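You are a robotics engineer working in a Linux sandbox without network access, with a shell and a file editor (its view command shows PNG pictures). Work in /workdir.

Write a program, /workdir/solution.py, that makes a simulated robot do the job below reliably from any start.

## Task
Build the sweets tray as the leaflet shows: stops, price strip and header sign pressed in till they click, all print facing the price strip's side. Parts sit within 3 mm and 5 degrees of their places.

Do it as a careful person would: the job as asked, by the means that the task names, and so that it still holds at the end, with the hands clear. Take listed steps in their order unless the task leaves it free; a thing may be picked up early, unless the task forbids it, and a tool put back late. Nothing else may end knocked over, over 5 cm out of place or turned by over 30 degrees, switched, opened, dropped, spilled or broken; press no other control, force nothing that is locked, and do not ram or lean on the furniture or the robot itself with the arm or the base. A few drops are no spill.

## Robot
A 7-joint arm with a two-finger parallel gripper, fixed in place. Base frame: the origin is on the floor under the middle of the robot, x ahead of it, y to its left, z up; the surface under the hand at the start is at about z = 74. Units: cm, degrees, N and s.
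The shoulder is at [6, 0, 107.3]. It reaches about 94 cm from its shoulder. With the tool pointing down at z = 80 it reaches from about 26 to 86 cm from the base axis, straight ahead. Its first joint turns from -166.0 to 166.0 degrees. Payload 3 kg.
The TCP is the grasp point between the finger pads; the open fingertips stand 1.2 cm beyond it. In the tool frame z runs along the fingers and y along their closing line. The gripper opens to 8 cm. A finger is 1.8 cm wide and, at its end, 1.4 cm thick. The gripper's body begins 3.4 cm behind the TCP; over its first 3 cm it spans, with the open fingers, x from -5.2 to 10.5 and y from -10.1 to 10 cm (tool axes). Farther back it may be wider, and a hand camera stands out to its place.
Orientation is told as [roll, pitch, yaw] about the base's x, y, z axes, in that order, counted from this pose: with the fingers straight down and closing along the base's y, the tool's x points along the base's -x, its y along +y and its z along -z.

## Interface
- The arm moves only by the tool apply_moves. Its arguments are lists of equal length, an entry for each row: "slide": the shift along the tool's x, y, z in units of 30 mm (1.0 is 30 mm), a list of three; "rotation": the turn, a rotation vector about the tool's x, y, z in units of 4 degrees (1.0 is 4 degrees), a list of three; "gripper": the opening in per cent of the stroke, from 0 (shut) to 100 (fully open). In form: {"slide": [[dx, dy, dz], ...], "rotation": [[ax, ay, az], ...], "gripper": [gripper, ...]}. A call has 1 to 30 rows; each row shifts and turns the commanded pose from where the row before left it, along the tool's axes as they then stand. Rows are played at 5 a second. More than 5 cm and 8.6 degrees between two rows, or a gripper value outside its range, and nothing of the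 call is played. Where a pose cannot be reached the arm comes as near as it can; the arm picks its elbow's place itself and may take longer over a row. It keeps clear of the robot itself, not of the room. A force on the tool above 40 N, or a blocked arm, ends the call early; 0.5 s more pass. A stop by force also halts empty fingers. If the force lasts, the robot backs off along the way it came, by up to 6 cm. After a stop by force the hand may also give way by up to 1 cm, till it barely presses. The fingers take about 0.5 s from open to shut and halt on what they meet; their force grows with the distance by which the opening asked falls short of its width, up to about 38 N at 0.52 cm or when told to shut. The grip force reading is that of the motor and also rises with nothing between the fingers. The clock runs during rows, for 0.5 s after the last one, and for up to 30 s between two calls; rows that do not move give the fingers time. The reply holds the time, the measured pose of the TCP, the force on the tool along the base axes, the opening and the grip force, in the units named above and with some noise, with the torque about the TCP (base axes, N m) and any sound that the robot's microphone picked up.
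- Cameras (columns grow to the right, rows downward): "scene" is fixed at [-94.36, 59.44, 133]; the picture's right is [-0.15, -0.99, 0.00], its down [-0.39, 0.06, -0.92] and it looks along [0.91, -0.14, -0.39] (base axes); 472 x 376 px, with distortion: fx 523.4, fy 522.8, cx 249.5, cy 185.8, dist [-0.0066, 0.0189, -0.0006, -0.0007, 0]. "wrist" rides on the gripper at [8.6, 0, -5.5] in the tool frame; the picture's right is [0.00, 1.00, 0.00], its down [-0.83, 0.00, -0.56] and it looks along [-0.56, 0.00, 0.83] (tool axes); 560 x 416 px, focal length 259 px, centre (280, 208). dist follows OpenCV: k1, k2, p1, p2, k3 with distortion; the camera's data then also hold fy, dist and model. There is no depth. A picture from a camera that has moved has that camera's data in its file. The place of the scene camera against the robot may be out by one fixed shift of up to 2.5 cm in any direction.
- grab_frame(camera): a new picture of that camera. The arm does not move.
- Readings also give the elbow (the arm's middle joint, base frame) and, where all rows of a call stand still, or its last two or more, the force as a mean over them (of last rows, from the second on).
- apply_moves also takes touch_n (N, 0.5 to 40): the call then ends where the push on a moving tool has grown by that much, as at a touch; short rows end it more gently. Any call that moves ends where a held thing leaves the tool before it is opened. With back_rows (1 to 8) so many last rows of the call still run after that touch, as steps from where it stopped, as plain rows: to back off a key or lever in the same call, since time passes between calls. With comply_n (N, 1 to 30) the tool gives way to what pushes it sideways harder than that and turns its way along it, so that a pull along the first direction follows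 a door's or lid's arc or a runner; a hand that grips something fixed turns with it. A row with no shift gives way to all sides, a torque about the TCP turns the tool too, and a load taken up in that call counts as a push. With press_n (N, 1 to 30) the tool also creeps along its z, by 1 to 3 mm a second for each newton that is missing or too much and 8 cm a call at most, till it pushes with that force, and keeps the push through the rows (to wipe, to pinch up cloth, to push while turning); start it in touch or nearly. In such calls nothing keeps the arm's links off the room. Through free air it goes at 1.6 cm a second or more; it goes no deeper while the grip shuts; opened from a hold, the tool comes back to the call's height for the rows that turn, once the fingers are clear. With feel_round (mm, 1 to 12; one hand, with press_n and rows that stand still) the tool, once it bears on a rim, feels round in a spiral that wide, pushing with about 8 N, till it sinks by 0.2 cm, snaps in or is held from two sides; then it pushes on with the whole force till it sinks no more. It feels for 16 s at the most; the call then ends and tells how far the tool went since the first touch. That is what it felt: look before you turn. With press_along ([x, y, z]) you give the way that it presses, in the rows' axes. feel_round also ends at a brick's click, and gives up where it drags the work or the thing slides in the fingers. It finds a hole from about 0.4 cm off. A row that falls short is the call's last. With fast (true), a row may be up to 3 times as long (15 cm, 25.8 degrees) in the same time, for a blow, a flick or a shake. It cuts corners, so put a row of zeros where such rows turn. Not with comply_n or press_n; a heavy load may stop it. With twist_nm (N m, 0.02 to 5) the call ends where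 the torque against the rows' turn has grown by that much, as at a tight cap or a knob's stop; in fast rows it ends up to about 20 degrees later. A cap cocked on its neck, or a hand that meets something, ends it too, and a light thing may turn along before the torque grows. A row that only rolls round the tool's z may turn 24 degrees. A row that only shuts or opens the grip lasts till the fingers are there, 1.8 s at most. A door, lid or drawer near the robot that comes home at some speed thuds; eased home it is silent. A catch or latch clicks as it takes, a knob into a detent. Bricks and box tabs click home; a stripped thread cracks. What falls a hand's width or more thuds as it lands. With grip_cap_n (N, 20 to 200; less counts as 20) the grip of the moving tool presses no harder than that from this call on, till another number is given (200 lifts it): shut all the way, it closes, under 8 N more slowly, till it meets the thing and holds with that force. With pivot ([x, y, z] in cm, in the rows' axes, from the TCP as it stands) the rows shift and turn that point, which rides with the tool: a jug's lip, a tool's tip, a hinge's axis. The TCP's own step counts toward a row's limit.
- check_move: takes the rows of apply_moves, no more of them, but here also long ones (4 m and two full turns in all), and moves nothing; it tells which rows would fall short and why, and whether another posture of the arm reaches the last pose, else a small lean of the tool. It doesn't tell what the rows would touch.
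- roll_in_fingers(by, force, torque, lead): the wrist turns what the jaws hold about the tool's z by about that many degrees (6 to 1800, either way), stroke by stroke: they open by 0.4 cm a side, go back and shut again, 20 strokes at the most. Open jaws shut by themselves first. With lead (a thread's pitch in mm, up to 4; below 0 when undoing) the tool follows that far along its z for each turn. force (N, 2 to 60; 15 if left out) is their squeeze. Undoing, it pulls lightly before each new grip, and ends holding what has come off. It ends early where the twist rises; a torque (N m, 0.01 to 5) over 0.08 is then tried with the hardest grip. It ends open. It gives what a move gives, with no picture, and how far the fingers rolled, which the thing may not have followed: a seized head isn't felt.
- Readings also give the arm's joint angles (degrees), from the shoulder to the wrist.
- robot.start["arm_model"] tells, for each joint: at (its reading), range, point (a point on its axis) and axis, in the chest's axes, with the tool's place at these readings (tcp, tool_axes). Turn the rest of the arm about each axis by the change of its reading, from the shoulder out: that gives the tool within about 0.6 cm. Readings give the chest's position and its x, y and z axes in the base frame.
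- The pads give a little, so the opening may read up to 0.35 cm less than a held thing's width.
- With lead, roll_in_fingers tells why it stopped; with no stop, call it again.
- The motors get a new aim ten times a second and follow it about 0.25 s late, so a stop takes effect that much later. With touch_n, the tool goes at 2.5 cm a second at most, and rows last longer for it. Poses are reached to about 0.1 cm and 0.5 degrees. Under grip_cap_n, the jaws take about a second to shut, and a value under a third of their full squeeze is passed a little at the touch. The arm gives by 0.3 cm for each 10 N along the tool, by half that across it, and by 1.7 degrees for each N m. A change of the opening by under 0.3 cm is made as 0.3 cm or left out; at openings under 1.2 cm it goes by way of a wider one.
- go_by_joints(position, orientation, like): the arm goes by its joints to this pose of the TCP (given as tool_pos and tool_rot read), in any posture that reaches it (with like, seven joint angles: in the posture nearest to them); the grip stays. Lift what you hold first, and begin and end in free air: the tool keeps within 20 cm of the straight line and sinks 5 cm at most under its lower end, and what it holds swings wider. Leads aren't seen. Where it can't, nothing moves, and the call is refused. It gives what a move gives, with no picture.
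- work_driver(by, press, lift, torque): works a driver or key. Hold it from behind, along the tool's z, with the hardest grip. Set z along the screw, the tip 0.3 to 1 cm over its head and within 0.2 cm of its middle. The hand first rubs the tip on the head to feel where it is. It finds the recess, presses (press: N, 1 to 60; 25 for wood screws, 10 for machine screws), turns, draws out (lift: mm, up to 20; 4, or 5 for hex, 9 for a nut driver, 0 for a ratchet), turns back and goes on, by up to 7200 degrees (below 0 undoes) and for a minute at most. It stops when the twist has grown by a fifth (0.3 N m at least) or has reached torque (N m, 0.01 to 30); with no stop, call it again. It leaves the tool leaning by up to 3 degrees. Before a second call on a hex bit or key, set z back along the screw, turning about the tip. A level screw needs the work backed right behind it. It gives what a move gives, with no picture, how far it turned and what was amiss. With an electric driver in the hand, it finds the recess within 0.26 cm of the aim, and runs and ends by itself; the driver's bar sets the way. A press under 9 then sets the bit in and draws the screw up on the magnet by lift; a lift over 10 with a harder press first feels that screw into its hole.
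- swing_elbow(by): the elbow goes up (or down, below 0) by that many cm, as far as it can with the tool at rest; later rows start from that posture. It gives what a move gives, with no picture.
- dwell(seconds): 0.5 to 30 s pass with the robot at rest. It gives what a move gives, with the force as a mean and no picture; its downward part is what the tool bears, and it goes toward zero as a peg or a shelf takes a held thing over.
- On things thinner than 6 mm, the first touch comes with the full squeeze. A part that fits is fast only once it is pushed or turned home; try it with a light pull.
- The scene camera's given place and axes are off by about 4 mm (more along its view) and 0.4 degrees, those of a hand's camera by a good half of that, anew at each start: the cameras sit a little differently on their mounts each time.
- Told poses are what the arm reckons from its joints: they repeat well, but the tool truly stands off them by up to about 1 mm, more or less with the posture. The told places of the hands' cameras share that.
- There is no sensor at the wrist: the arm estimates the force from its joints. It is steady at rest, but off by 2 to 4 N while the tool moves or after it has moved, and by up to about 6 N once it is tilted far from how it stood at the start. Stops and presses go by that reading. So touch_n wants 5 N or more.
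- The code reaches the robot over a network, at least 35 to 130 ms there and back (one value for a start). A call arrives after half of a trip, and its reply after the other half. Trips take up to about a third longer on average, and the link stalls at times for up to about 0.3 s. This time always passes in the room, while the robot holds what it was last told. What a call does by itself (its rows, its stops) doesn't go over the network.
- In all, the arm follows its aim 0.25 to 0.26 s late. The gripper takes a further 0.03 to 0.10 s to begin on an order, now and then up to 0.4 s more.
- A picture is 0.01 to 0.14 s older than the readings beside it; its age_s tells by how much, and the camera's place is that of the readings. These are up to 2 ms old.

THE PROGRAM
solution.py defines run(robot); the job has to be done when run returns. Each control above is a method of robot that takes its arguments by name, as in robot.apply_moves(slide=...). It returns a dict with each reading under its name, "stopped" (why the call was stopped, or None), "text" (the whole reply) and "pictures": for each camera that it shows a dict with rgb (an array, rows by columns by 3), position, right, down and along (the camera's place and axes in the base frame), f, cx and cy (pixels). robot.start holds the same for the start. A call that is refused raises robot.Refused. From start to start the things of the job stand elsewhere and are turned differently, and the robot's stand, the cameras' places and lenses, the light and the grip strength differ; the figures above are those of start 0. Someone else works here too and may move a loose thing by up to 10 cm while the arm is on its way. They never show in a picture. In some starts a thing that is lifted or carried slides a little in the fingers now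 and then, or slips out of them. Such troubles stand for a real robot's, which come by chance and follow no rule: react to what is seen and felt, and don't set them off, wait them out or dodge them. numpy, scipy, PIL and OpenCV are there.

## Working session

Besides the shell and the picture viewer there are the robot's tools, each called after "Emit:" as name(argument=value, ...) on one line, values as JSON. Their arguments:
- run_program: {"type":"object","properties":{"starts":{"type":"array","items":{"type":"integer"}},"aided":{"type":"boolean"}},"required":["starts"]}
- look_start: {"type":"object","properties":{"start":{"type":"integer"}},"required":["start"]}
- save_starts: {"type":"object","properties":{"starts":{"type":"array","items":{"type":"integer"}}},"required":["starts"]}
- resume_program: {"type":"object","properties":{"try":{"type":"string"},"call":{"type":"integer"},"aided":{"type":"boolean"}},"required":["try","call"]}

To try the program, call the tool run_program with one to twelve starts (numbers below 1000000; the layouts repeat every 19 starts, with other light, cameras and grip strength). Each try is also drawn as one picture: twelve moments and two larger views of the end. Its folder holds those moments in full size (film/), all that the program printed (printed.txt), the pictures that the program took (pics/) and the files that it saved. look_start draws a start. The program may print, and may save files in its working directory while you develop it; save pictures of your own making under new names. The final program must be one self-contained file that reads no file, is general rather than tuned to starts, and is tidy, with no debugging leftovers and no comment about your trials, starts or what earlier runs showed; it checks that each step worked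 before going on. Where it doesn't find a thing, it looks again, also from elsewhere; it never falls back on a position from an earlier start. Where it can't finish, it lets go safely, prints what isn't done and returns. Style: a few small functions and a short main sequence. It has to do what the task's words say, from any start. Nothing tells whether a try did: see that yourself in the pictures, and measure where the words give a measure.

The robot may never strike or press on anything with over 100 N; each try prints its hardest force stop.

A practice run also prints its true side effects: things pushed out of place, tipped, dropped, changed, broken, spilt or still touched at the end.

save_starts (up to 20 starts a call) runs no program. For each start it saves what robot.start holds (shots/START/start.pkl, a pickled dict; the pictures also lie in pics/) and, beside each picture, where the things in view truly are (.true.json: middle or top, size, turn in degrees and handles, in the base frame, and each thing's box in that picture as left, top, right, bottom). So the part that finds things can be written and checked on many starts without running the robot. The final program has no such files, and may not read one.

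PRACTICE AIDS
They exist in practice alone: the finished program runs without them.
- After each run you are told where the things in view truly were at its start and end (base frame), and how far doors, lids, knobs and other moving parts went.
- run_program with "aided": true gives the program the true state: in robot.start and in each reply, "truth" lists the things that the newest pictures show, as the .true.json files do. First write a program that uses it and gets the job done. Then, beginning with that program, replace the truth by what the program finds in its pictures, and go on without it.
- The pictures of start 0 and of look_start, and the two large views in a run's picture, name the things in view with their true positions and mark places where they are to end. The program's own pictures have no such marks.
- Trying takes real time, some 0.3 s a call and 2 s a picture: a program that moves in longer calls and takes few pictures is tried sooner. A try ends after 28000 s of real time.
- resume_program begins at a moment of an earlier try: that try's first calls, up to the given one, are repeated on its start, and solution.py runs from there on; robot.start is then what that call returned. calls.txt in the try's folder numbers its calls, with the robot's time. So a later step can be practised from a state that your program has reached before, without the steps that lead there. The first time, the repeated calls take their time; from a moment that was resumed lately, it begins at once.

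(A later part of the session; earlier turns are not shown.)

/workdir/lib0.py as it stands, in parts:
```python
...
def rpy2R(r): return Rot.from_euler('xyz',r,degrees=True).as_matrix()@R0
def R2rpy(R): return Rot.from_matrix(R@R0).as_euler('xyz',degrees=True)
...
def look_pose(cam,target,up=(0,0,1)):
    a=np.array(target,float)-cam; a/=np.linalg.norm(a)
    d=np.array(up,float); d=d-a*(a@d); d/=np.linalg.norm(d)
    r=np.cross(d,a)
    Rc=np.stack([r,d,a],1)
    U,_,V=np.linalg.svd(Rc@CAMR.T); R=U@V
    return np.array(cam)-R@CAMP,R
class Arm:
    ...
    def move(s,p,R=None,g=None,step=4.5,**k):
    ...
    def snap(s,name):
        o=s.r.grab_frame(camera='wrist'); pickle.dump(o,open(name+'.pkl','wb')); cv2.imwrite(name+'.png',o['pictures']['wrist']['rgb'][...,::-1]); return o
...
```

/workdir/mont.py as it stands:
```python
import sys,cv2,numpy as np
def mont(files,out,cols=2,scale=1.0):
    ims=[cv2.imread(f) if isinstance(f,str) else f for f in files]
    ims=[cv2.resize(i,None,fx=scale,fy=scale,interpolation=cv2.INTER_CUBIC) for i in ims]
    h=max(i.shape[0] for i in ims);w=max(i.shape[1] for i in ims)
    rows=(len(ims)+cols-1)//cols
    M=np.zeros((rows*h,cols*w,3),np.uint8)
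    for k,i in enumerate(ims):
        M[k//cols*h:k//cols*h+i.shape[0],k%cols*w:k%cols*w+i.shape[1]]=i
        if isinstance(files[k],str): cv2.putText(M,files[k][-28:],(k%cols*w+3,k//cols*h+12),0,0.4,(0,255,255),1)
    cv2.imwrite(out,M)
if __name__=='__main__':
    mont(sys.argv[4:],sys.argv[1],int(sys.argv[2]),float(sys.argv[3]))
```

```bash
cd /workdir; ls -R runs/003_start18 | tr '\n' ' '; head -c 600 runs/003_start18/calls.txt; head -c 700 runs/003_start18/printed.txt; cd runs/003_start18; python3 - <<'E'
import cv2,sys,glob
sys.path.insert(0,'/workdir')
from mont import mont
g=lambda n: cv2.imread(glob.glob(f'**/{n}.png',recursive=True)[0])[::-1,::-1].copy()
mont([g(f'r0_{i}')[60:400,100:460] for i in range(4)],'/workdir/v/a.png',2,2.6)
mont([g(f'r1_{i}')[60:400,100:460] for i in range(4)],'/workdir/v/b.png',2,2.6)
mont([g(f'r2_{i}')[60:400,100:460] for i in range(2)],'/workdir/v/c.png',2,2.6)
E
```

```text
runs/003_start18: all.pkl all.png calls.txt film film.png pics printed.txt r0_0.pkl r0_0.png r0_1.pkl r0_1.png r0_2.pkl r0_2.png r0_3.pkl r0_3.png r1_0.pkl r1_0.png r1_1.pkl r1_1.png r1_2.pkl r1_2.png r1_3.pkl r1_3.png r2_0.pkl r2_0.png r2_1.pkl r2_1.png solution.py  runs/003_start18/film: 00_0s.png 01_0s.png 02_5s.png 03_5s.png 04_5s.png 05_10s.png 06_10s.png 07_16s.png 08_16s.png 09_16s.png 10_19s.png 11_19s.png  runs/003_start18/pics: 000_scene.json 000_scene.png 000_wrist.json 000_wrist.png 002_wrist.json 002_wrist.png 004_wrist.json 004_wrist.png 007_wrist.json 007_wrist.png 009_wrist.json 009_wrist.png 011_wrist.json 011_wrist.png 013_wrist.json 013_wrist.png 015_wrist.json 015_wrist.png 018_wrist.json 018_wrist.png 020_wrist.json 020_wrist.png 022_wrist.json 022_wrist.png 025_wrist.json 025_wrist.png 1 2.1 s apply_moves
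2 2.2 s grab_frame
3 3.9 s apply_moves
4 4.0 s grab_frame
5 5.3 s apply_moves
6 5.4 s grab_frame
7 6.7 s apply_moves
8 6.8 s grab_frame
9 7.9 s apply_moves
10 8.0 s grab_frame
11 9.1 s apply_moves
12 9.2 s grab_frame
13 10.3 s apply_moves
14 10.4 s grab_frame
15 11.6 s apply_moves
16 11.6 s grab_frame
17 12.8 s apply_moves
18 12.8 s grab_frame
19 14.0 s apply_moves
20 14.1 s grab_frame
21 15.8 s apply_moves
22 15.9 s grab_frame
23 17.2 s apply_moves
24 19.0 s apply_moves
[{'name': 'display tray base', 'centre': [40.2, 40.2, 75.5], 'size': [27.0, 22.0, 3.1], 'yaw': -45.0, 'tilt': 0, 'foot_top_z': [74.0, 77.1]}, {'name': 'narrow notched rail', 'centre': [33.0, 25.4, 74.8], 'size': [25.6, 2.0, 1.6], 'yaw': -41.0, 'tilt': 0, 'foot_top_z': [74.0, 75.6]}, {'name': 'wide notched rail', 'centre': [25.0, 23.6, 74.8], 'size': [25.6, 4.1, 1.6], 'yaw': -45.0, 'tilt': 0, 'foot_top_z': [74.0, 75.6]}, {'name': 'lane divider', 'centre': [34.0, 61.9, 77.1], 'size': [2.0, 12.8, 6.2], 'yaw': -43.0, 'tilt': 0, 'foot_top_z': [74.0, 80.2]}, {'name': 'lane divider', 'centre': [28.9, 74.1, 77.1], 'size': [2.0, 12.8, 6.2], 'yaw': 48.0, 'tilt': 0, 'foot_top_z': [74.0, 80.2]}, {'name'
```

View /workdir/v/a.png

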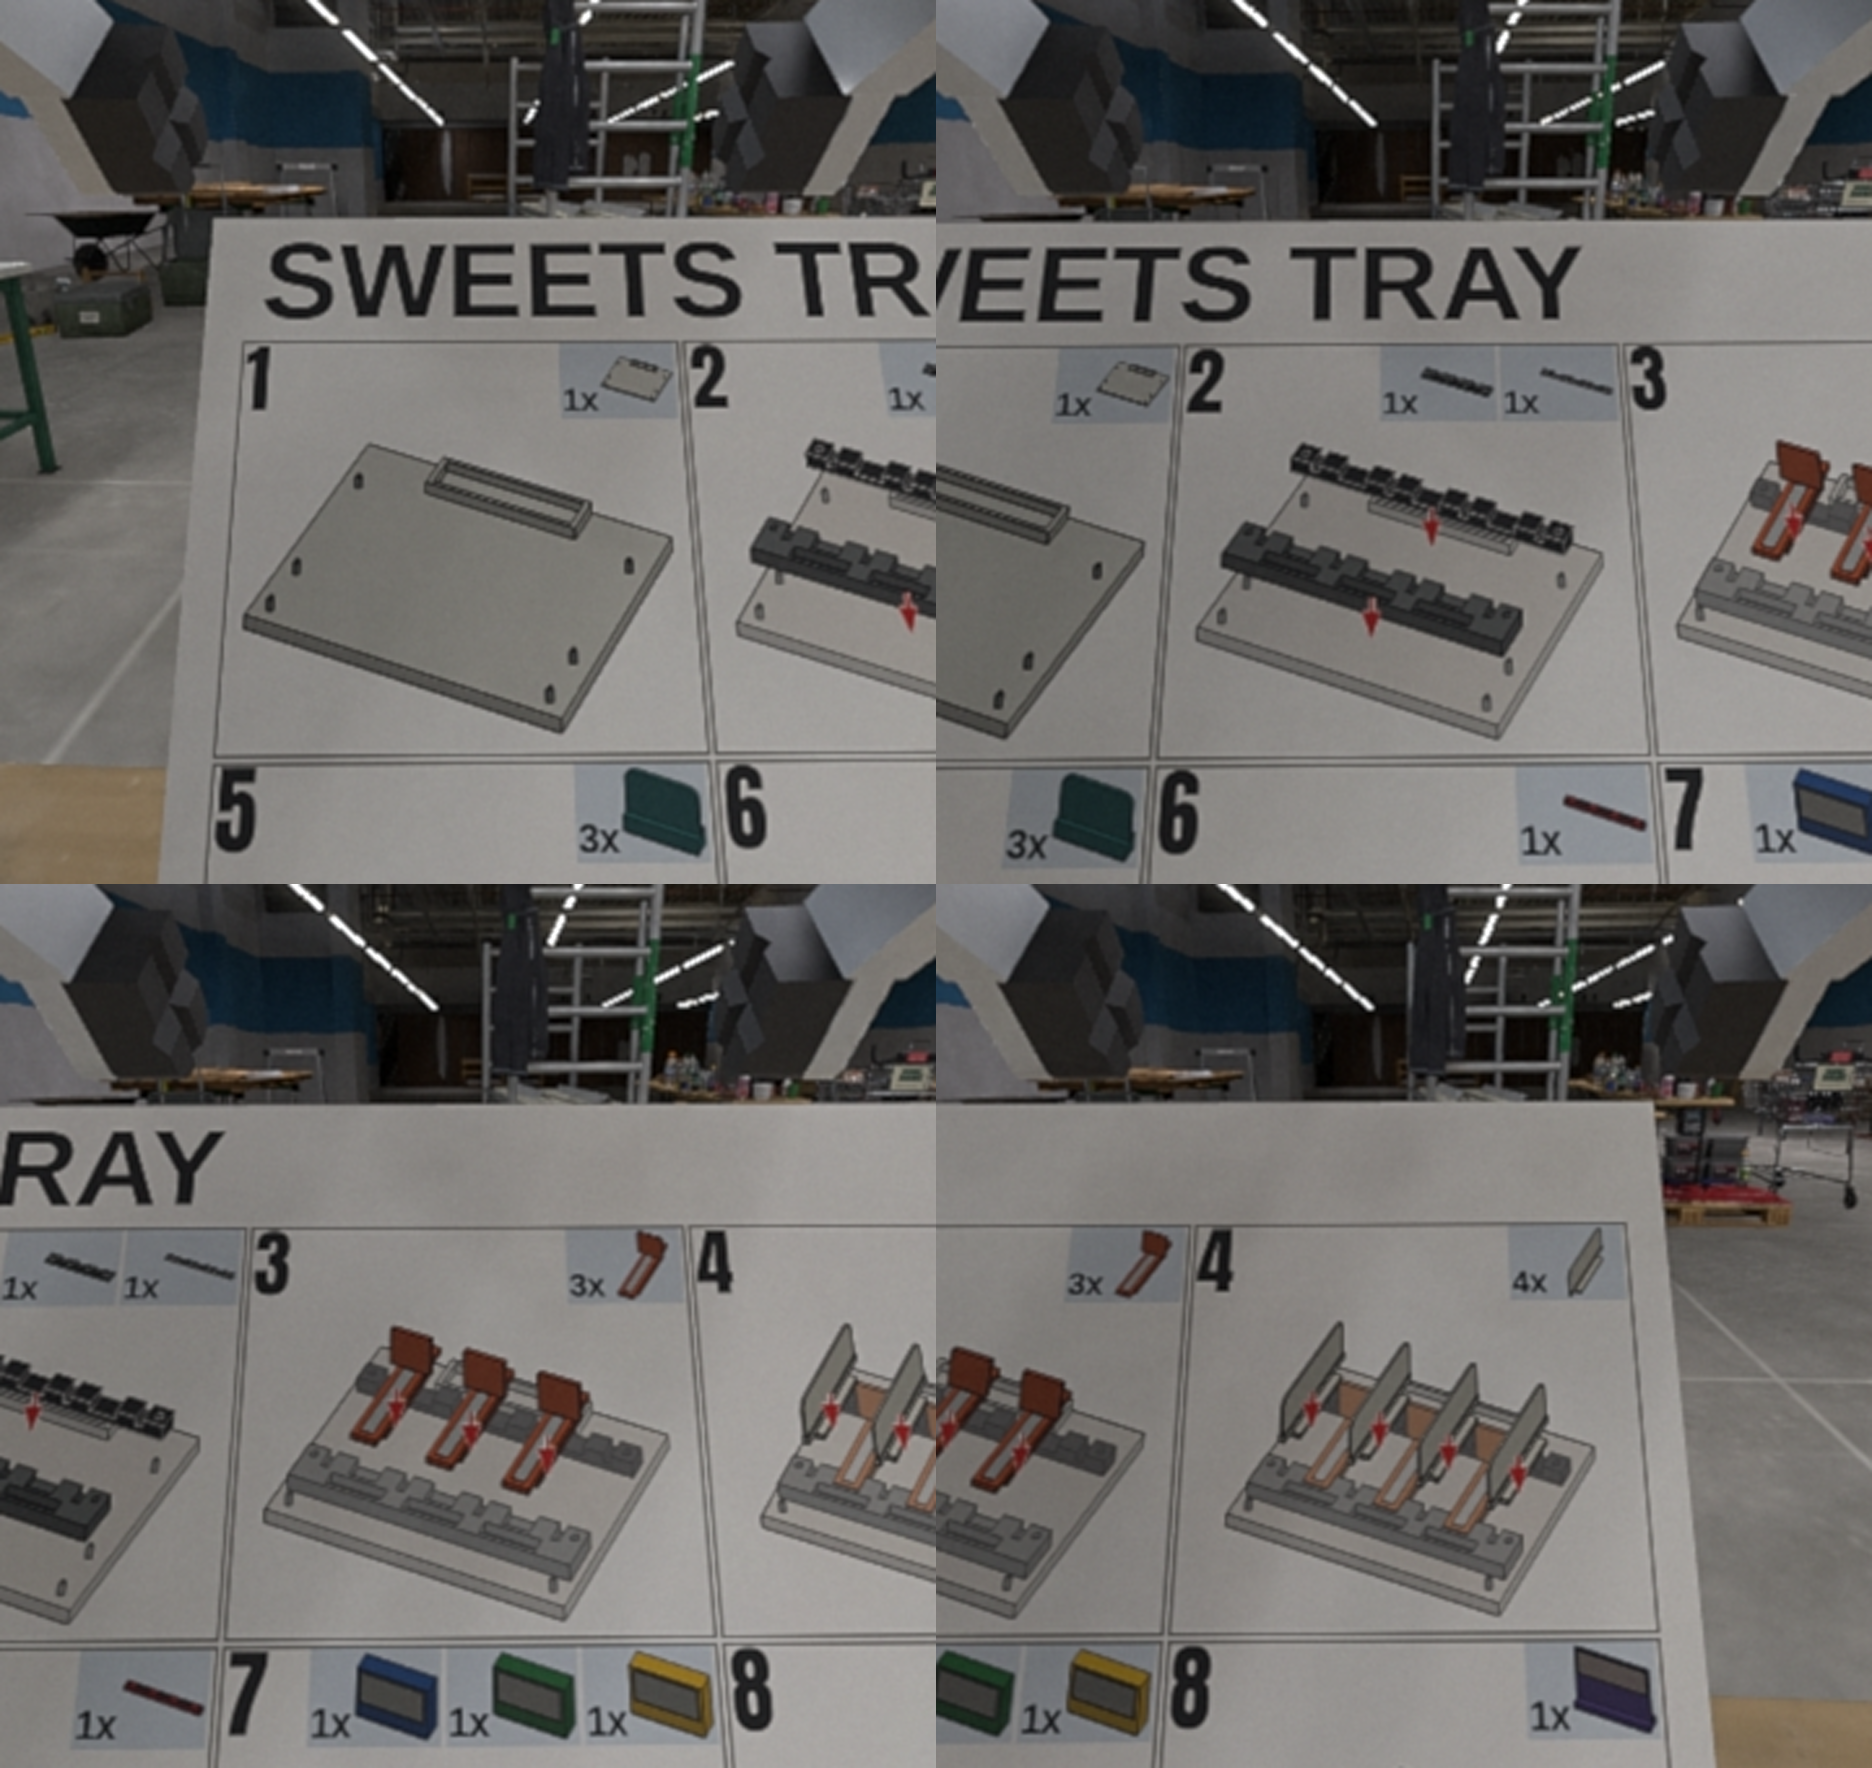

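View /workdir/v/b.png

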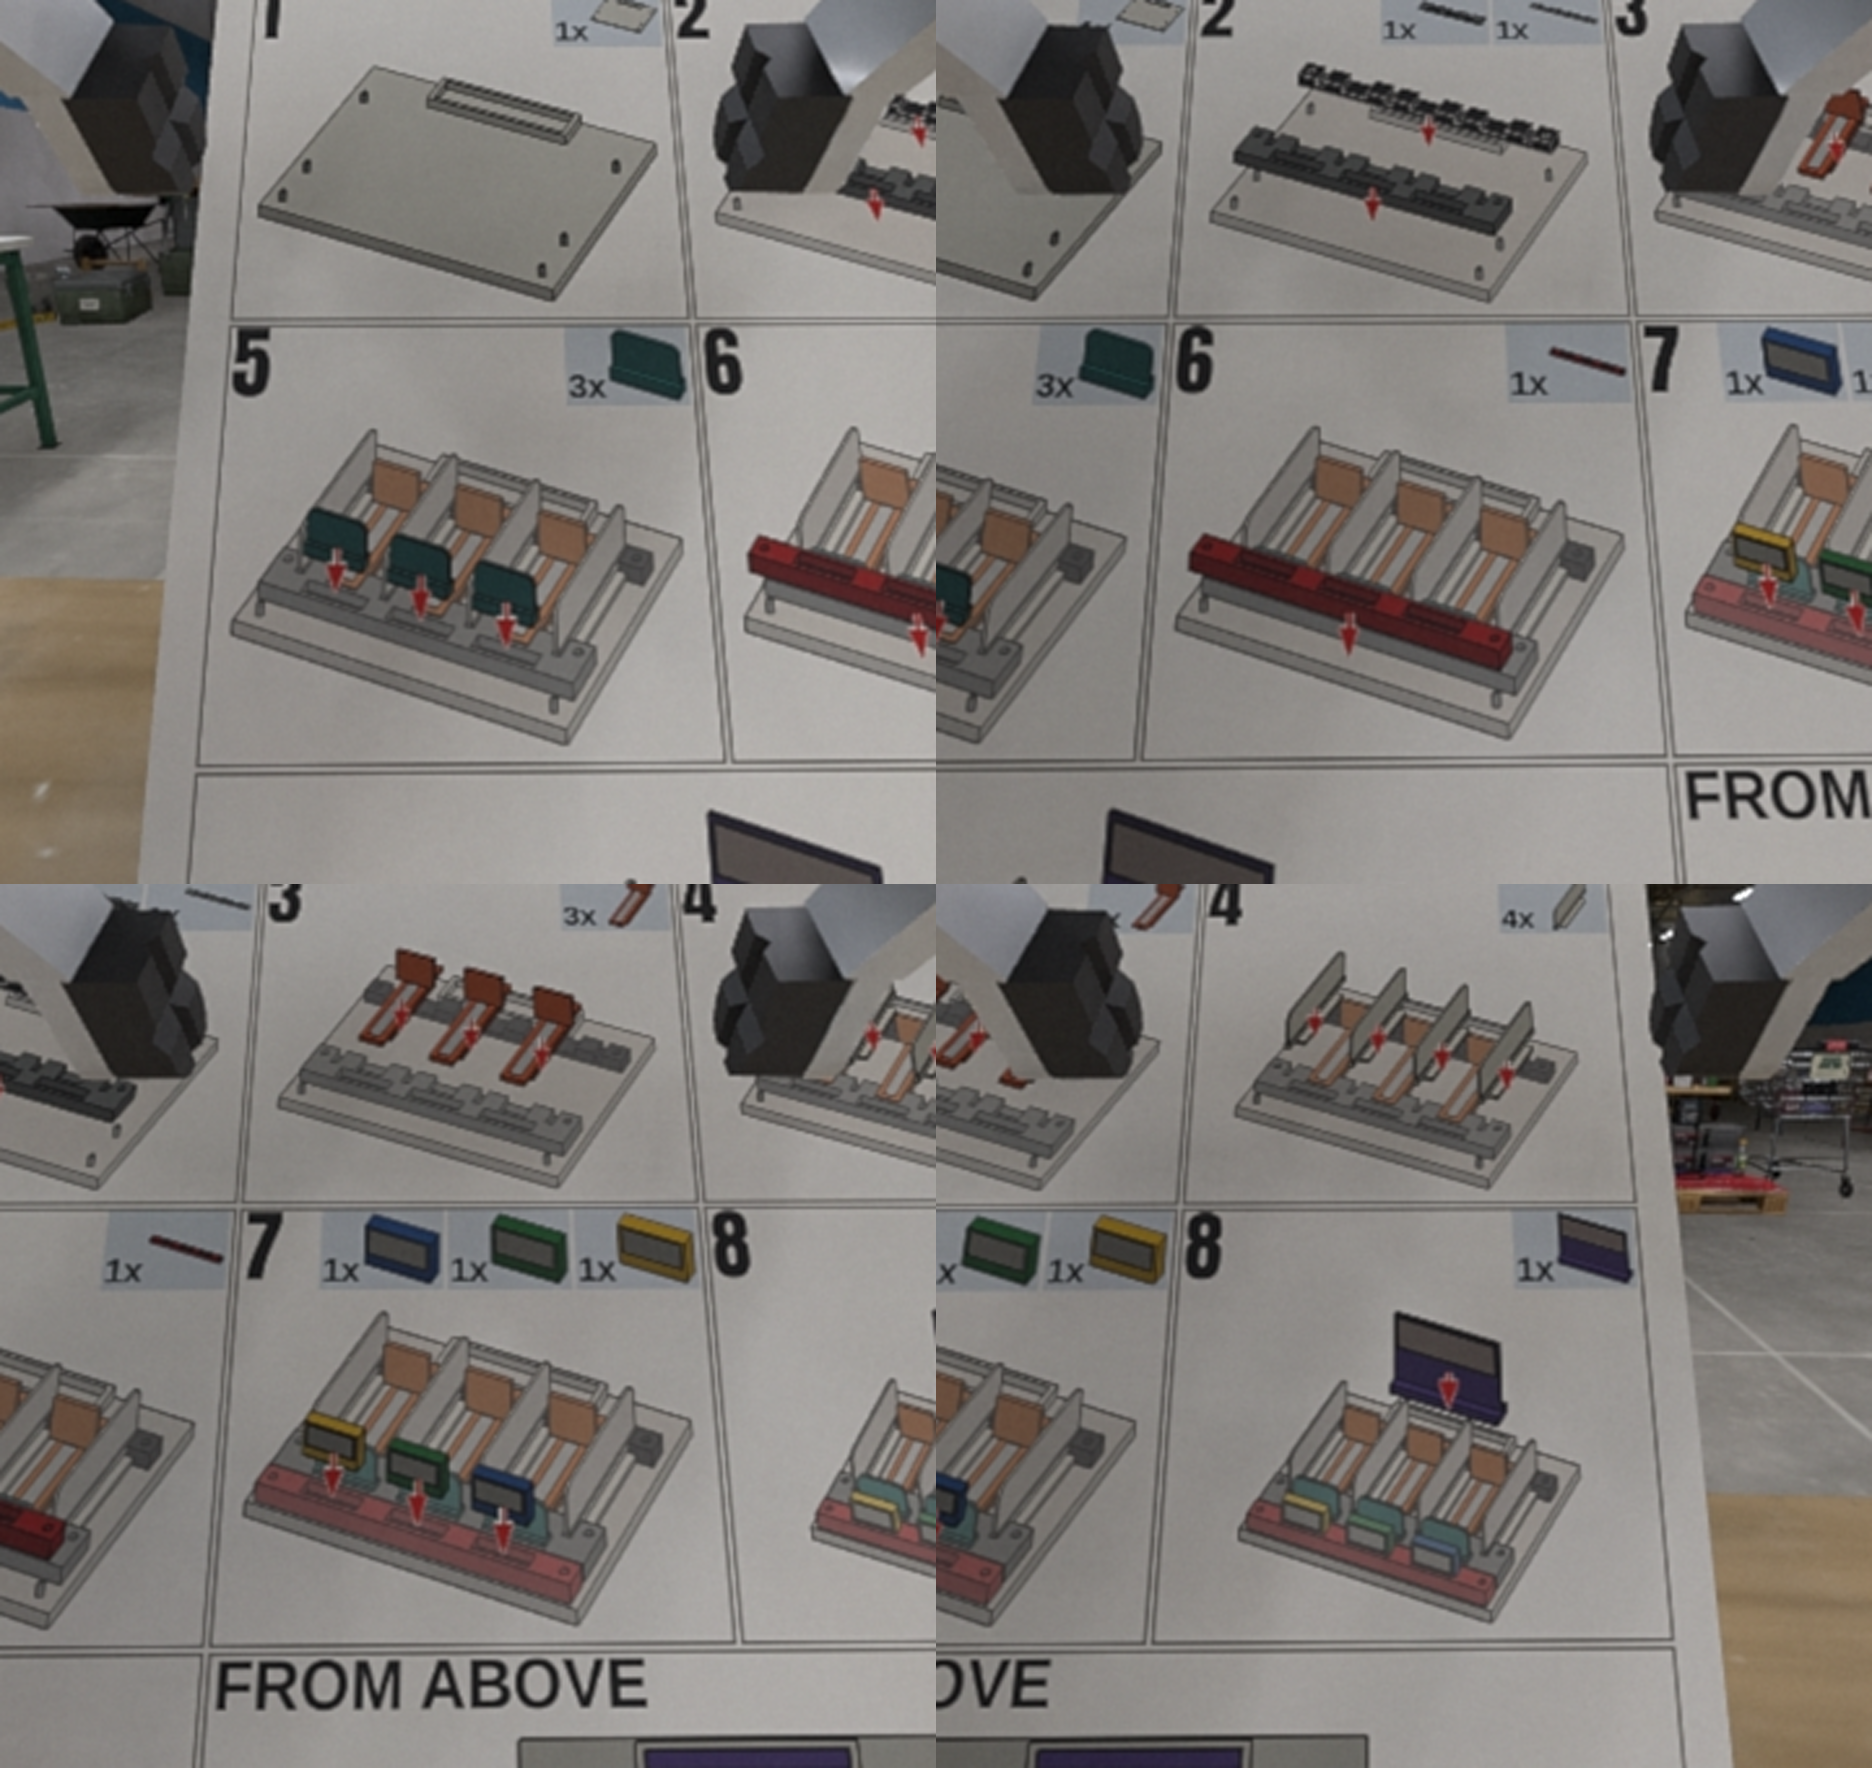

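View /workdir/v/c.png

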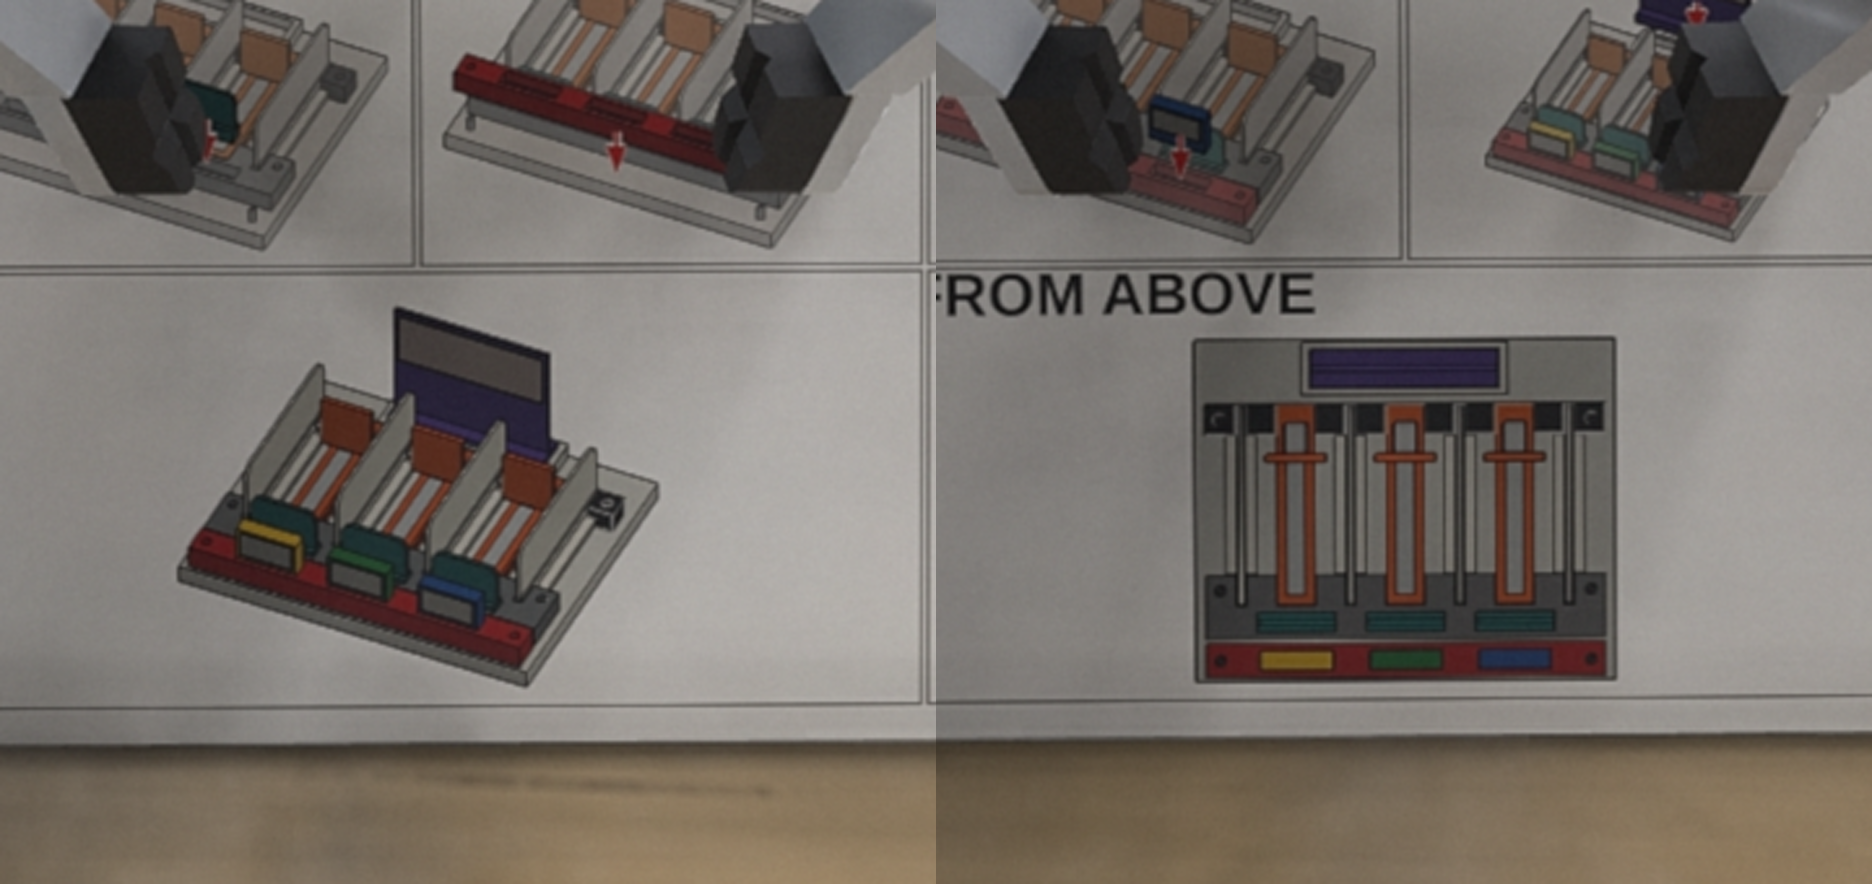

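```bash
cd /workdir; cat >> lib0.py <<'E'
def orbit(A,t,az,el,d,name,safe=95,off=0):
    t=np.array(t,float);a,e=np.radians([az,el])
    v=np.array([np.cos(a)*np.cos(e),np.sin(a)*np.cos(e),-np.sin(e)])
    e2=e-np.radians(off); v2=np.array([np.cos(a)*np.cos(e2),np.sin(a)*np.cos(e2),-np.sin(e2)])
    up=np.array([np.cos(a)*np.sin(e2),np.sin(a)*np.sin(e2),np.cos(e2)])
    c=t-v*d
    p,R=look_pose(c,c+v2,up)
    if A.p[2]<safe: A.move([A.p[0],A.p[1],safe])
    y0=R2rpy(A.R)[2]; y0=getattr(A,'yaw',y0)
    if abs(az-y0)>100:
        A.move((A.p+[p[0],p[1],max(safe,p[2])])/2,rpy2R([0,0,(az+y0)/2]))
    A.yaw=az
    A.move([p[0],p[1],max(safe,p[2])],R)
    A.move(p,R); A.r.dwell(seconds=0.5)
    o=A.snap(name); return o
E
cat lib0.py > solution.py; cat >> solution.py <<'E'
def run(robot):
    A=Arm(robot)
    def O(t,az,el,d,n,off=8): 
        o=orbit(A,t,az,el,d,n,off=off)
        for q in o['truth']:
            if q['name'] in ('price strip','header sign') or 'sign' in q['name']: print(n,q)
    b=[40.2,40.2,75]
    O(b,45,90,25,'base_top',0)
    O(b,45,55,26,'base_a')
    O([46,46,76],45,45,14,'base_sock')
    O([46,46,76],45,90,14,'base_sock_top',0)
    O([42.5,26,76],45,35,14,'base_pins')
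    w=[28,24.5,75]
    O(w,45,90,18,'rails_top',0)
    O([33,25.4,75],49,90,16,'narrow_top',0)
    O([25,23.6,75],45,90,16,'wide_top',0)
    O([33,25.4,75],49,45,17,'narrow_a')
    O([25,23.6,75],225,50,17,'wide_b')
    O([33,25.4,75],135,55,20,'rails_end')
    p=[63.5,3.0,76.5]
    O(p,12,90,17,'push_top',0)
    O(p,12,20,15,'push_side')
    O(p,102,25,18,'push_e1')
    O(p,-78,40,18,'push_e2')
    O([41.4,9,76],35,30,14,'tag_a')
    O([41.4,9,76],35,90,14,'tag_top',0)
    O([41.4,9,76],125,30,14,'tag_b')
    d=[4.4,69.2,76.5]
    O(d,68,20,15,'div_side')
    O(d,68,90,18,'div_top',0)
    O(d,158,35,18,'div_e1')
    O(d,-22,25,18,'div_e2')
    s=[9.6,39.7,74.5]
    O(s,86,90,13,'stop_top',0)
    O(s,176,35,14,'stop_a')
    O(s,86,35,14,'stop_b')
    O([7,52,75],45,90,18,'strip_top',0)
    O([7,52,75],45,45,18,'strip_a')
    O([56,27,78],20,40,22,'head_a')
    O([56,27,78],20,90,22,'head_top',0)
E
```

```text
(no output)
```

Emit:
run_program(starts=[18], aided=true)

```text
start 18: the program ran to its end; ended at 175 s after 149 calls; force stops 0; side effects: none; picture: runs/004_start18/film.png
truly, at the start (base frame, cm): display tray base middle [40.2, 40.2, 75.5], turned -45.0 degrees; narrow notched rail middle [33.0, 25.4, 74.8], turned -41.0 degrees; wide notched rail middle [25.0, 23.6, 74.8], turned -45.0 degrees; lane divider middle [34.0, 61.9, 77.1], turned -43.0 degrees; lane divider middle [28.9, 74.1, 77.1], turned 48.0 degrees; lane divider middle [14.0, 60.7, 77.1], turned -41.0 degrees; lane divider middle [4.4, 69.2, 77.1], turned -112.0 degrees; spring pusher middle [52.6, 15.1, 76.9], turned 160.0 degrees; price tag middle [71.6, 21.3, 75.8], turned 162.0 degrees; spring pusher middle [70.3, 35.6, 76.9], turned -155.0 degrees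; price tag middle [43.6, 10.7, 75.8], turned 122.0 degrees; spring pusher middle [63.5, 3.0, 76.9], turned 12.0 degrees; price tag middle [39.2, 7.4, 75.8], turned 125.0 degrees; front stop middle [15.4, 71.2, 74.5], turned 99.0 degrees; front stop middle [26.6, 67.6, 74.5], turned -143.0 degrees; front stop middle [9.6, 39.7, 74.5], turned -4.0 degrees
truly, at the end (base frame, cm): display tray base middle [40.2, 40.2, 75.5], turned -45.0 degrees; narrow notched rail middle [33.0, 25.4, 74.8], turned -41.0 degrees; wide notched rail middle [25.0, 23.6, 74.8], turned -45.0 degrees; lane divider middle [34.0, 61.9, 77.1], turned -43.0 degrees; lane divider middle [28.9, 74.1, 77.1], turned 48.0 degrees; lane divider middle [14.0, 60.7, 77.1], turned -41.0 degrees; lane divider middle [4.4, 69.2, 77.1], turned -112.0 degrees; spring pusher middle [52.6, 15.1, 76.9], turned 160.0 degrees; price tag middle [71.6, 21.3, 75.8], turned 162.0 degrees; spring pusher middle [70.3, 35.6, 76.9], turned -155.0 degrees; price tag middle [43.6, 10.7, 75.8], turned 122.0 degrees; spring pusher middle [63.5, 3.0, 76.9], turned 12.0 degrees; price tag middle [39.2, 7.4, 75.8], turned 125.0 degrees; front stop middle [15.4, 71.2, 74.5], turned 99.0 degrees; front stop middle [26.6, 67.6, 74.5], turned -143.0 degrees; front stop middle [9.6, 39.7, 74.5], turned -4.0 degrees
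rt by 2.0 cm and 7.0 degrees)
joints allow a turn about the tool's z of: [270.0, -50.0]
chest position: [-0.0, -0.0, 107.28]
chest axes: [[1.0, 0.0, 0.0001], [0.0, 1.0, 0.0001], [-0.0001, -0.0001, 1.0]]
ERR 5.489781920796972 t: 163.5
tool_pos: [7.89, 45.34, 94.89]
tool_rot: [3.1, -16.3, 63.7]
contact_force: [1.8, -0.5, 2.1]
moment: [0.01, 0.25, 0.1]
width: 7.99
grip_force: 0.0
joint angles: [76.2, 11.2, 17.2, 121.8, 164.2, -32.6, -139.2]
elbow: [6.91, 14.1, 136.8]
out of reach, approached as far as the arm can: row 2 (row 2: joint 5, 6 at its end (1 is at the shoulder); short by 1.2 cm and 4.0 degrees)
joints allow a turn about the tool's z of: [250.0, -70.0]
chest position: [0.01, 0.01, 107.28]
chest axes: [[1.0, 0.0001, 0.0], [-0.0001, 1.0, 0.0], [0.0, 0.0, 1.0]]
ERR 6.431265591222325 t: 166.8
tool_pos: [5.1, 49.92, 88.57]
tool_rot: [0.0, -19.2, 45.0]
contact_force: [1.2, -1.2, 1.0]
moment: [-0.07, 0.12, -0.02]
width: 7.99
grip_force: 0.1
joint angles: [113.6, 27.8, -15.6, 110.1, 164.2, -32.8, -112.0]
elbow: [-0.68, 20.81, 131.49]
out of reach, approached as far as the arm can: row 2 (row 2: joint 5, 6 at its end (1 is at the shoulder); short by 3.2 cm and 0.0 degrees)
joints allow a turn about the tool's z of: [230.0, -100.0]
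chest position: [0.01, 0.01, 107.28]
chest axes: [[1.0, 0.0, 0.0], [0.0, 1.0, 0.0], [0.0, 0.0, 1.0]]
ERR 9.998333955269242 t: 173.5
tool_pos: [50.43, 24.93, 94.88]
tool_rot: [0.1, -19.5, 19.9]
contact_force: [-1.1, -0.8, 1.5]
moment: [-0.05, 0.08, 0.17]
width: 7.99
grip_force: 0.1
joint angles: [20.3, 17.9, 14.5, 112.0, 163.6, -32.6, -154.1]
elbow: [21.52, 7.9, 134.92]
out of reach, approached as far as the arm can: row 1 (row 1: joint 5, 6 at its end (1 is at the shoulder); short by 0.5 cm and 3.0 degrees)
joints allow a turn about the tool's z of: [270.0, -60.0]
chest position: [0.02, 0.01, 107.28]
chest axes: [[1.0, 0.0, -0.0001], [0.0, 1.0, 0.0], [0.0001, 0.0, 1.0]]
ERR 10.828263695595101 t: 174.3
tool_pos: [50.42, 24.92, 94.76]
tool_rot: [0.2, -19.5, 19.8]
contact_force: [-0.7, -0.9, 1.8]
moment: [-0.03, 0.08, 0.17]
width: 7.99
grip_force: 0.0
joint angles: [20.2, 17.9, 14.6, 112.1, 163.6, -32.4, -154.0]
elbow: [21.52, 7.9, 134.92]
out of reach, approached as far as the arm can: row 1 (row 1: joint 5, 6 at its end (1 is at the shoulder); short by 1.5 cm and 8.0 degrees)
joints allow a turn about the tool's z of: [270.0, -60.0]
chest position: [0.01, 0.01, 107.28]
chest axes: [[1.0, 0.0, 0.0], [0.0, 1.0, 0.0], [0.0, 0.0, 1.0]]
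```

```bash
cd /workdir; grep -v "^\(joint\|chest\|elbow\|width\|grip\|moment\|contact\|tool\)" runs/004_start18/printed.txt | cut -c1-220 | head -30; cat > crop.py <<'E'
import cv2,sys,numpy as np
from mont import mont
def crop(run,names,out,cols,scale,box=(0,0,560,300),gain=1.0):
    L=[]
    for n in names:
        i=cv2.imread(f'{run}/{n}.png')[box[1]:box[3],box[0]:box[2]][::-1,::-1].copy()
        i=np.clip(255*(i/255.)**(1/gain),0,255).astype(np.uint8)
        cv2.putText(i,n,(2,10),0,0.35,(0,255,255),1);L.append(i)
    mont(L,out,cols,scale)
E
python3 -c "
from crop import *
r='runs/004_start18'
crop(r,['base_top','base_sock','base_sock_top','base_pins'],'v/a.png',2,1.7,(0,0,560,360))
crop(r,['narrow_top','wide_top','narrow_a','wide_b'],'v/b.png',2,1.7,(0,50,560,330),1.3)
"
```

```text
ERR 8.129283127072185 t: 125.0
out of reach, approached as far as the arm can: row 15 (row 15: the arm would meet the robot's body; short by 3.7 cm and 3.0 degrees)
ERR 13.711737097456279 t: 125.8
out of reach, approached as far as the arm can: row 1 (row 1: the arm would meet the robot's body; short by 3.4 cm and 2.0 degrees)
ERR 11.596998114053985 t: 128.9
out of reach, approached as far as the arm can: row 3 (row 3: joint 5, 6 at its end (1 is at the shoulder); short by 1.5 cm and 8.0 degrees)
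ERR 15.172649226709217 t: 129.7
out of reach, approached as far as the arm can: row 1 (row 1: joint 5, 6 at its end (1 is at the shoulder); short by 1.8 cm and 8.0 degrees)
ERR 4.633189122215583 t: 132.9
out of reach, approached as far as the arm can: row 4 (row 4: joint 5, 6 at its end (1 is at the shoulder); short by 0.6 cm and 8.0 degrees)
ERR 9.293809896743731 t: 133.7
out of reach, approached as far as the arm can: row 1 (row 1: joint 5, 6 at its end (1 is at the shoulder); short by 0.6 cm and 3.0 degrees)
ERR 6.085578120472038 t: 136.5
out of reach, approached as far as the arm can: row 1 (row 1: joint 5, 6 at its end (1 is at the shoulder); short by 1.1 cm and 8.0 degrees)
ERR 9.583256017643816 t: 137.9
out of reach, approached as far as the arm can: row 4 (row 4: joint 5, 6 at its end (1 is at the shoulder); short by 0.5 cm and 4.0 degrees)
ERR 13.216899778266983 t: 138.6
out of reach, approached as far as the arm can: row 1 (row 1: joint 5, 6 at its end (1 is at the shoulder); short by 0.6 cm and 4.0 degrees)
ERR 10.655032155315864 t: 141.3
out of reach, approached as far as the arm can: row 1 (row 1: joint 5, 6 at its end (1 is at the shoulder); short by 1.4 cm and 7.0 degrees)
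ERR 21.15370380779813 t: 142.0
out of reach, approached as far as the arm can: row 1 (row 1: joint 5, 6 at its end (1 is at the shoulder); short by 2.0 cm and 7.0 degrees)
ERR 25.713913523534362 t: 142.8
out of reach, approached as far as the arm can: row 1 (row 1: joint 5, 6 at its end (1 is at the shoulder); short by 1.8 cm and 6.0 degrees)
ERR 9.946341385508555 t: 147.2
out of reach, approached as far as the arm can: row 9 (row 9: joint 6, 7 at its end (1 is at the shoulder); short by 1.3 cm and 6.0 degrees)
ERR 15.24653190995342 t: 147.9
out of reach, approached as far as the arm can: row 1 (row 1: joint 6, 7 at its end (1 is at the shoulder); short by 1.6 cm and 5.0 degrees)
ERR 12.293544693184664 t: 160.5
out of reach, approached as far as the arm can: row 3 (row 3: joint 5, 6 at its end (1 is at the shoulder); short by 0.9 cm and 4.0 degrees)
```

View /workdir/v/a.png

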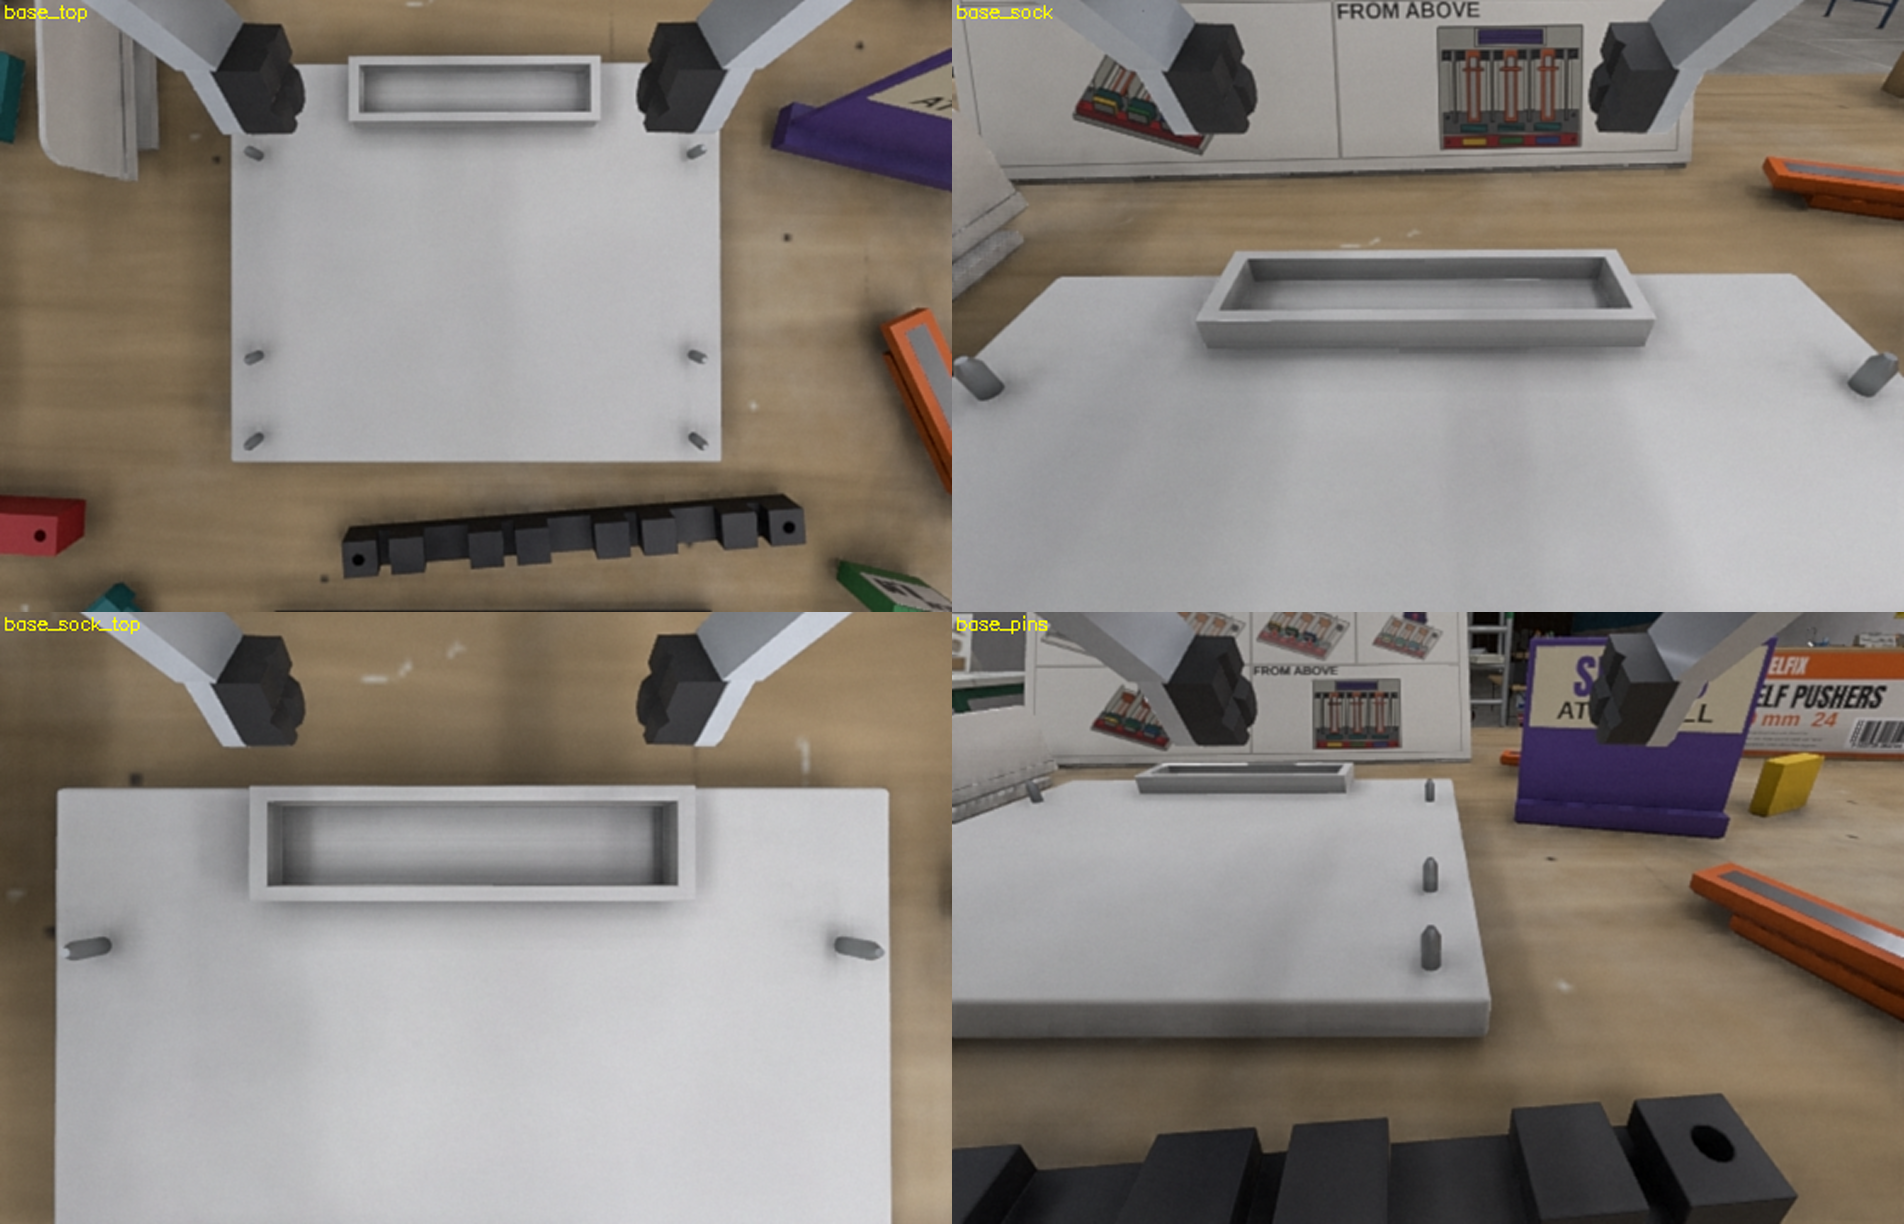

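View /workdir/v/b.png

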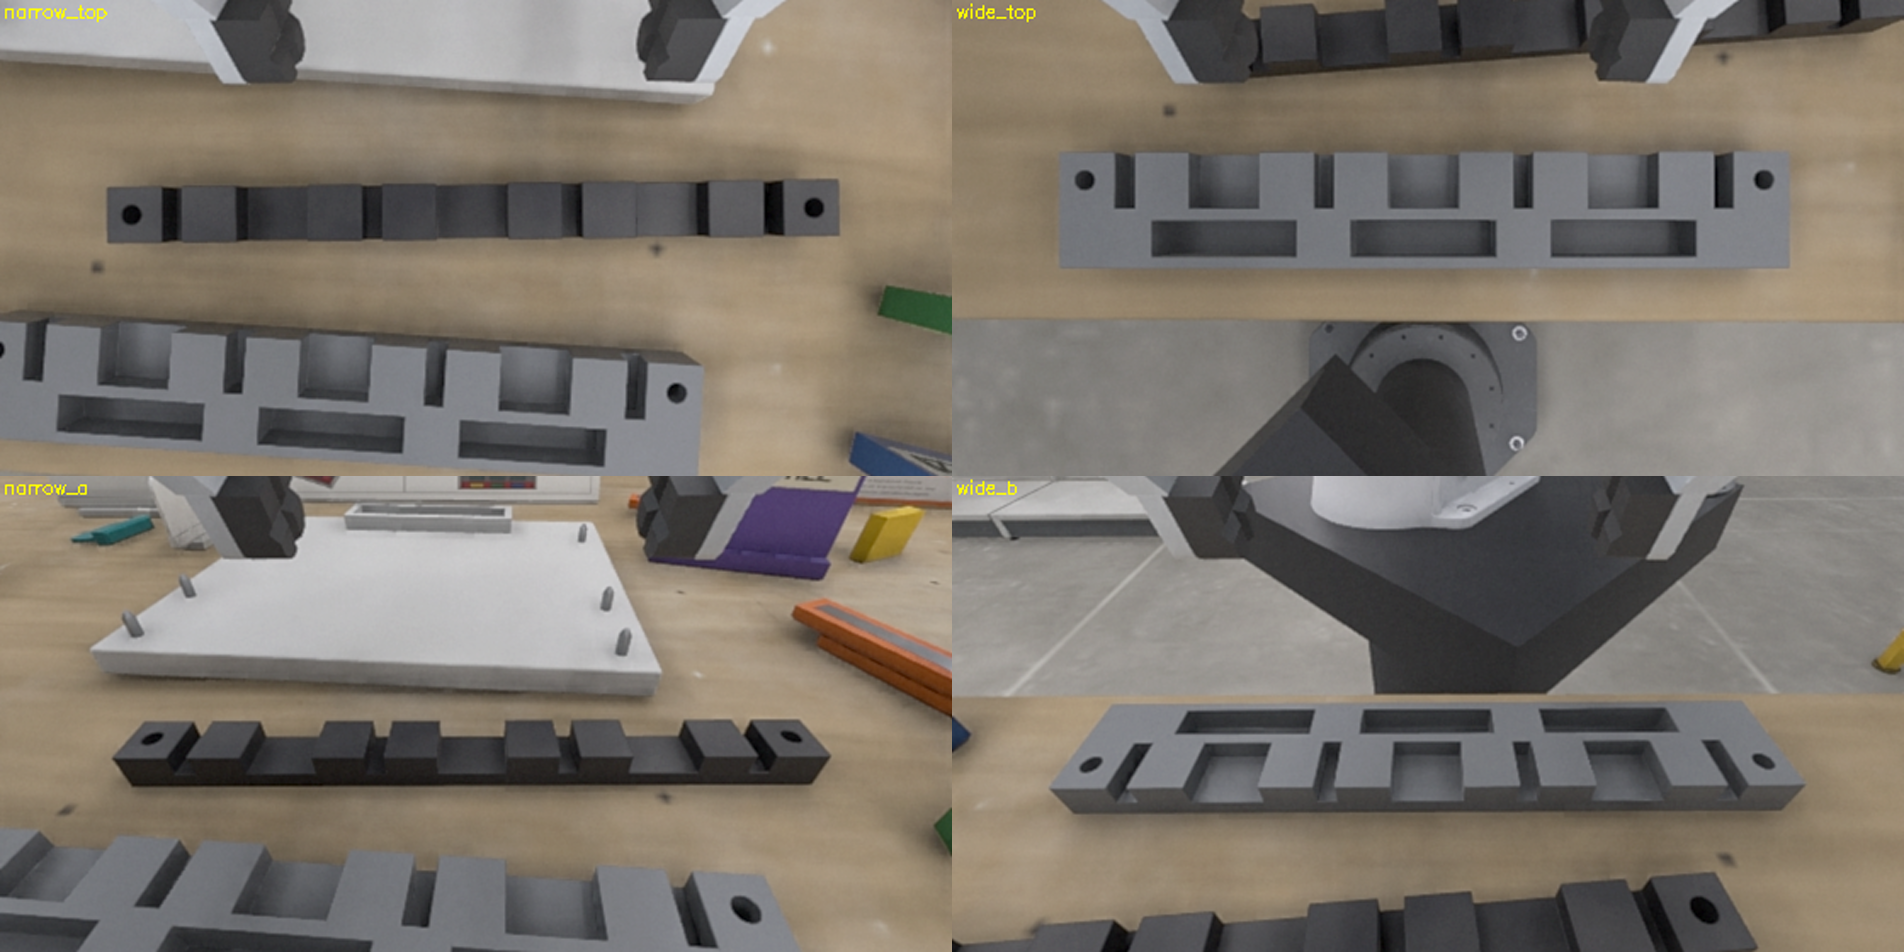

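```bash
cd /workdir; python3 -c "
from crop import *
r='runs/004_start18'
crop(r,['push_top','push_side','push_e1','push_e2','tag_a','tag_top'],'v/a.png',2,2.4,(90,70,470,300),1.2)
crop(r,['div_side','div_top','div_e1','div_e2','stop_top','stop_a','stop_b','strip_top','strip_a','head_a','head_top','tag_b'],'v/b.png',3,1.15,(0,0,560,330),1.2)
"
```

```text
(no output)
```

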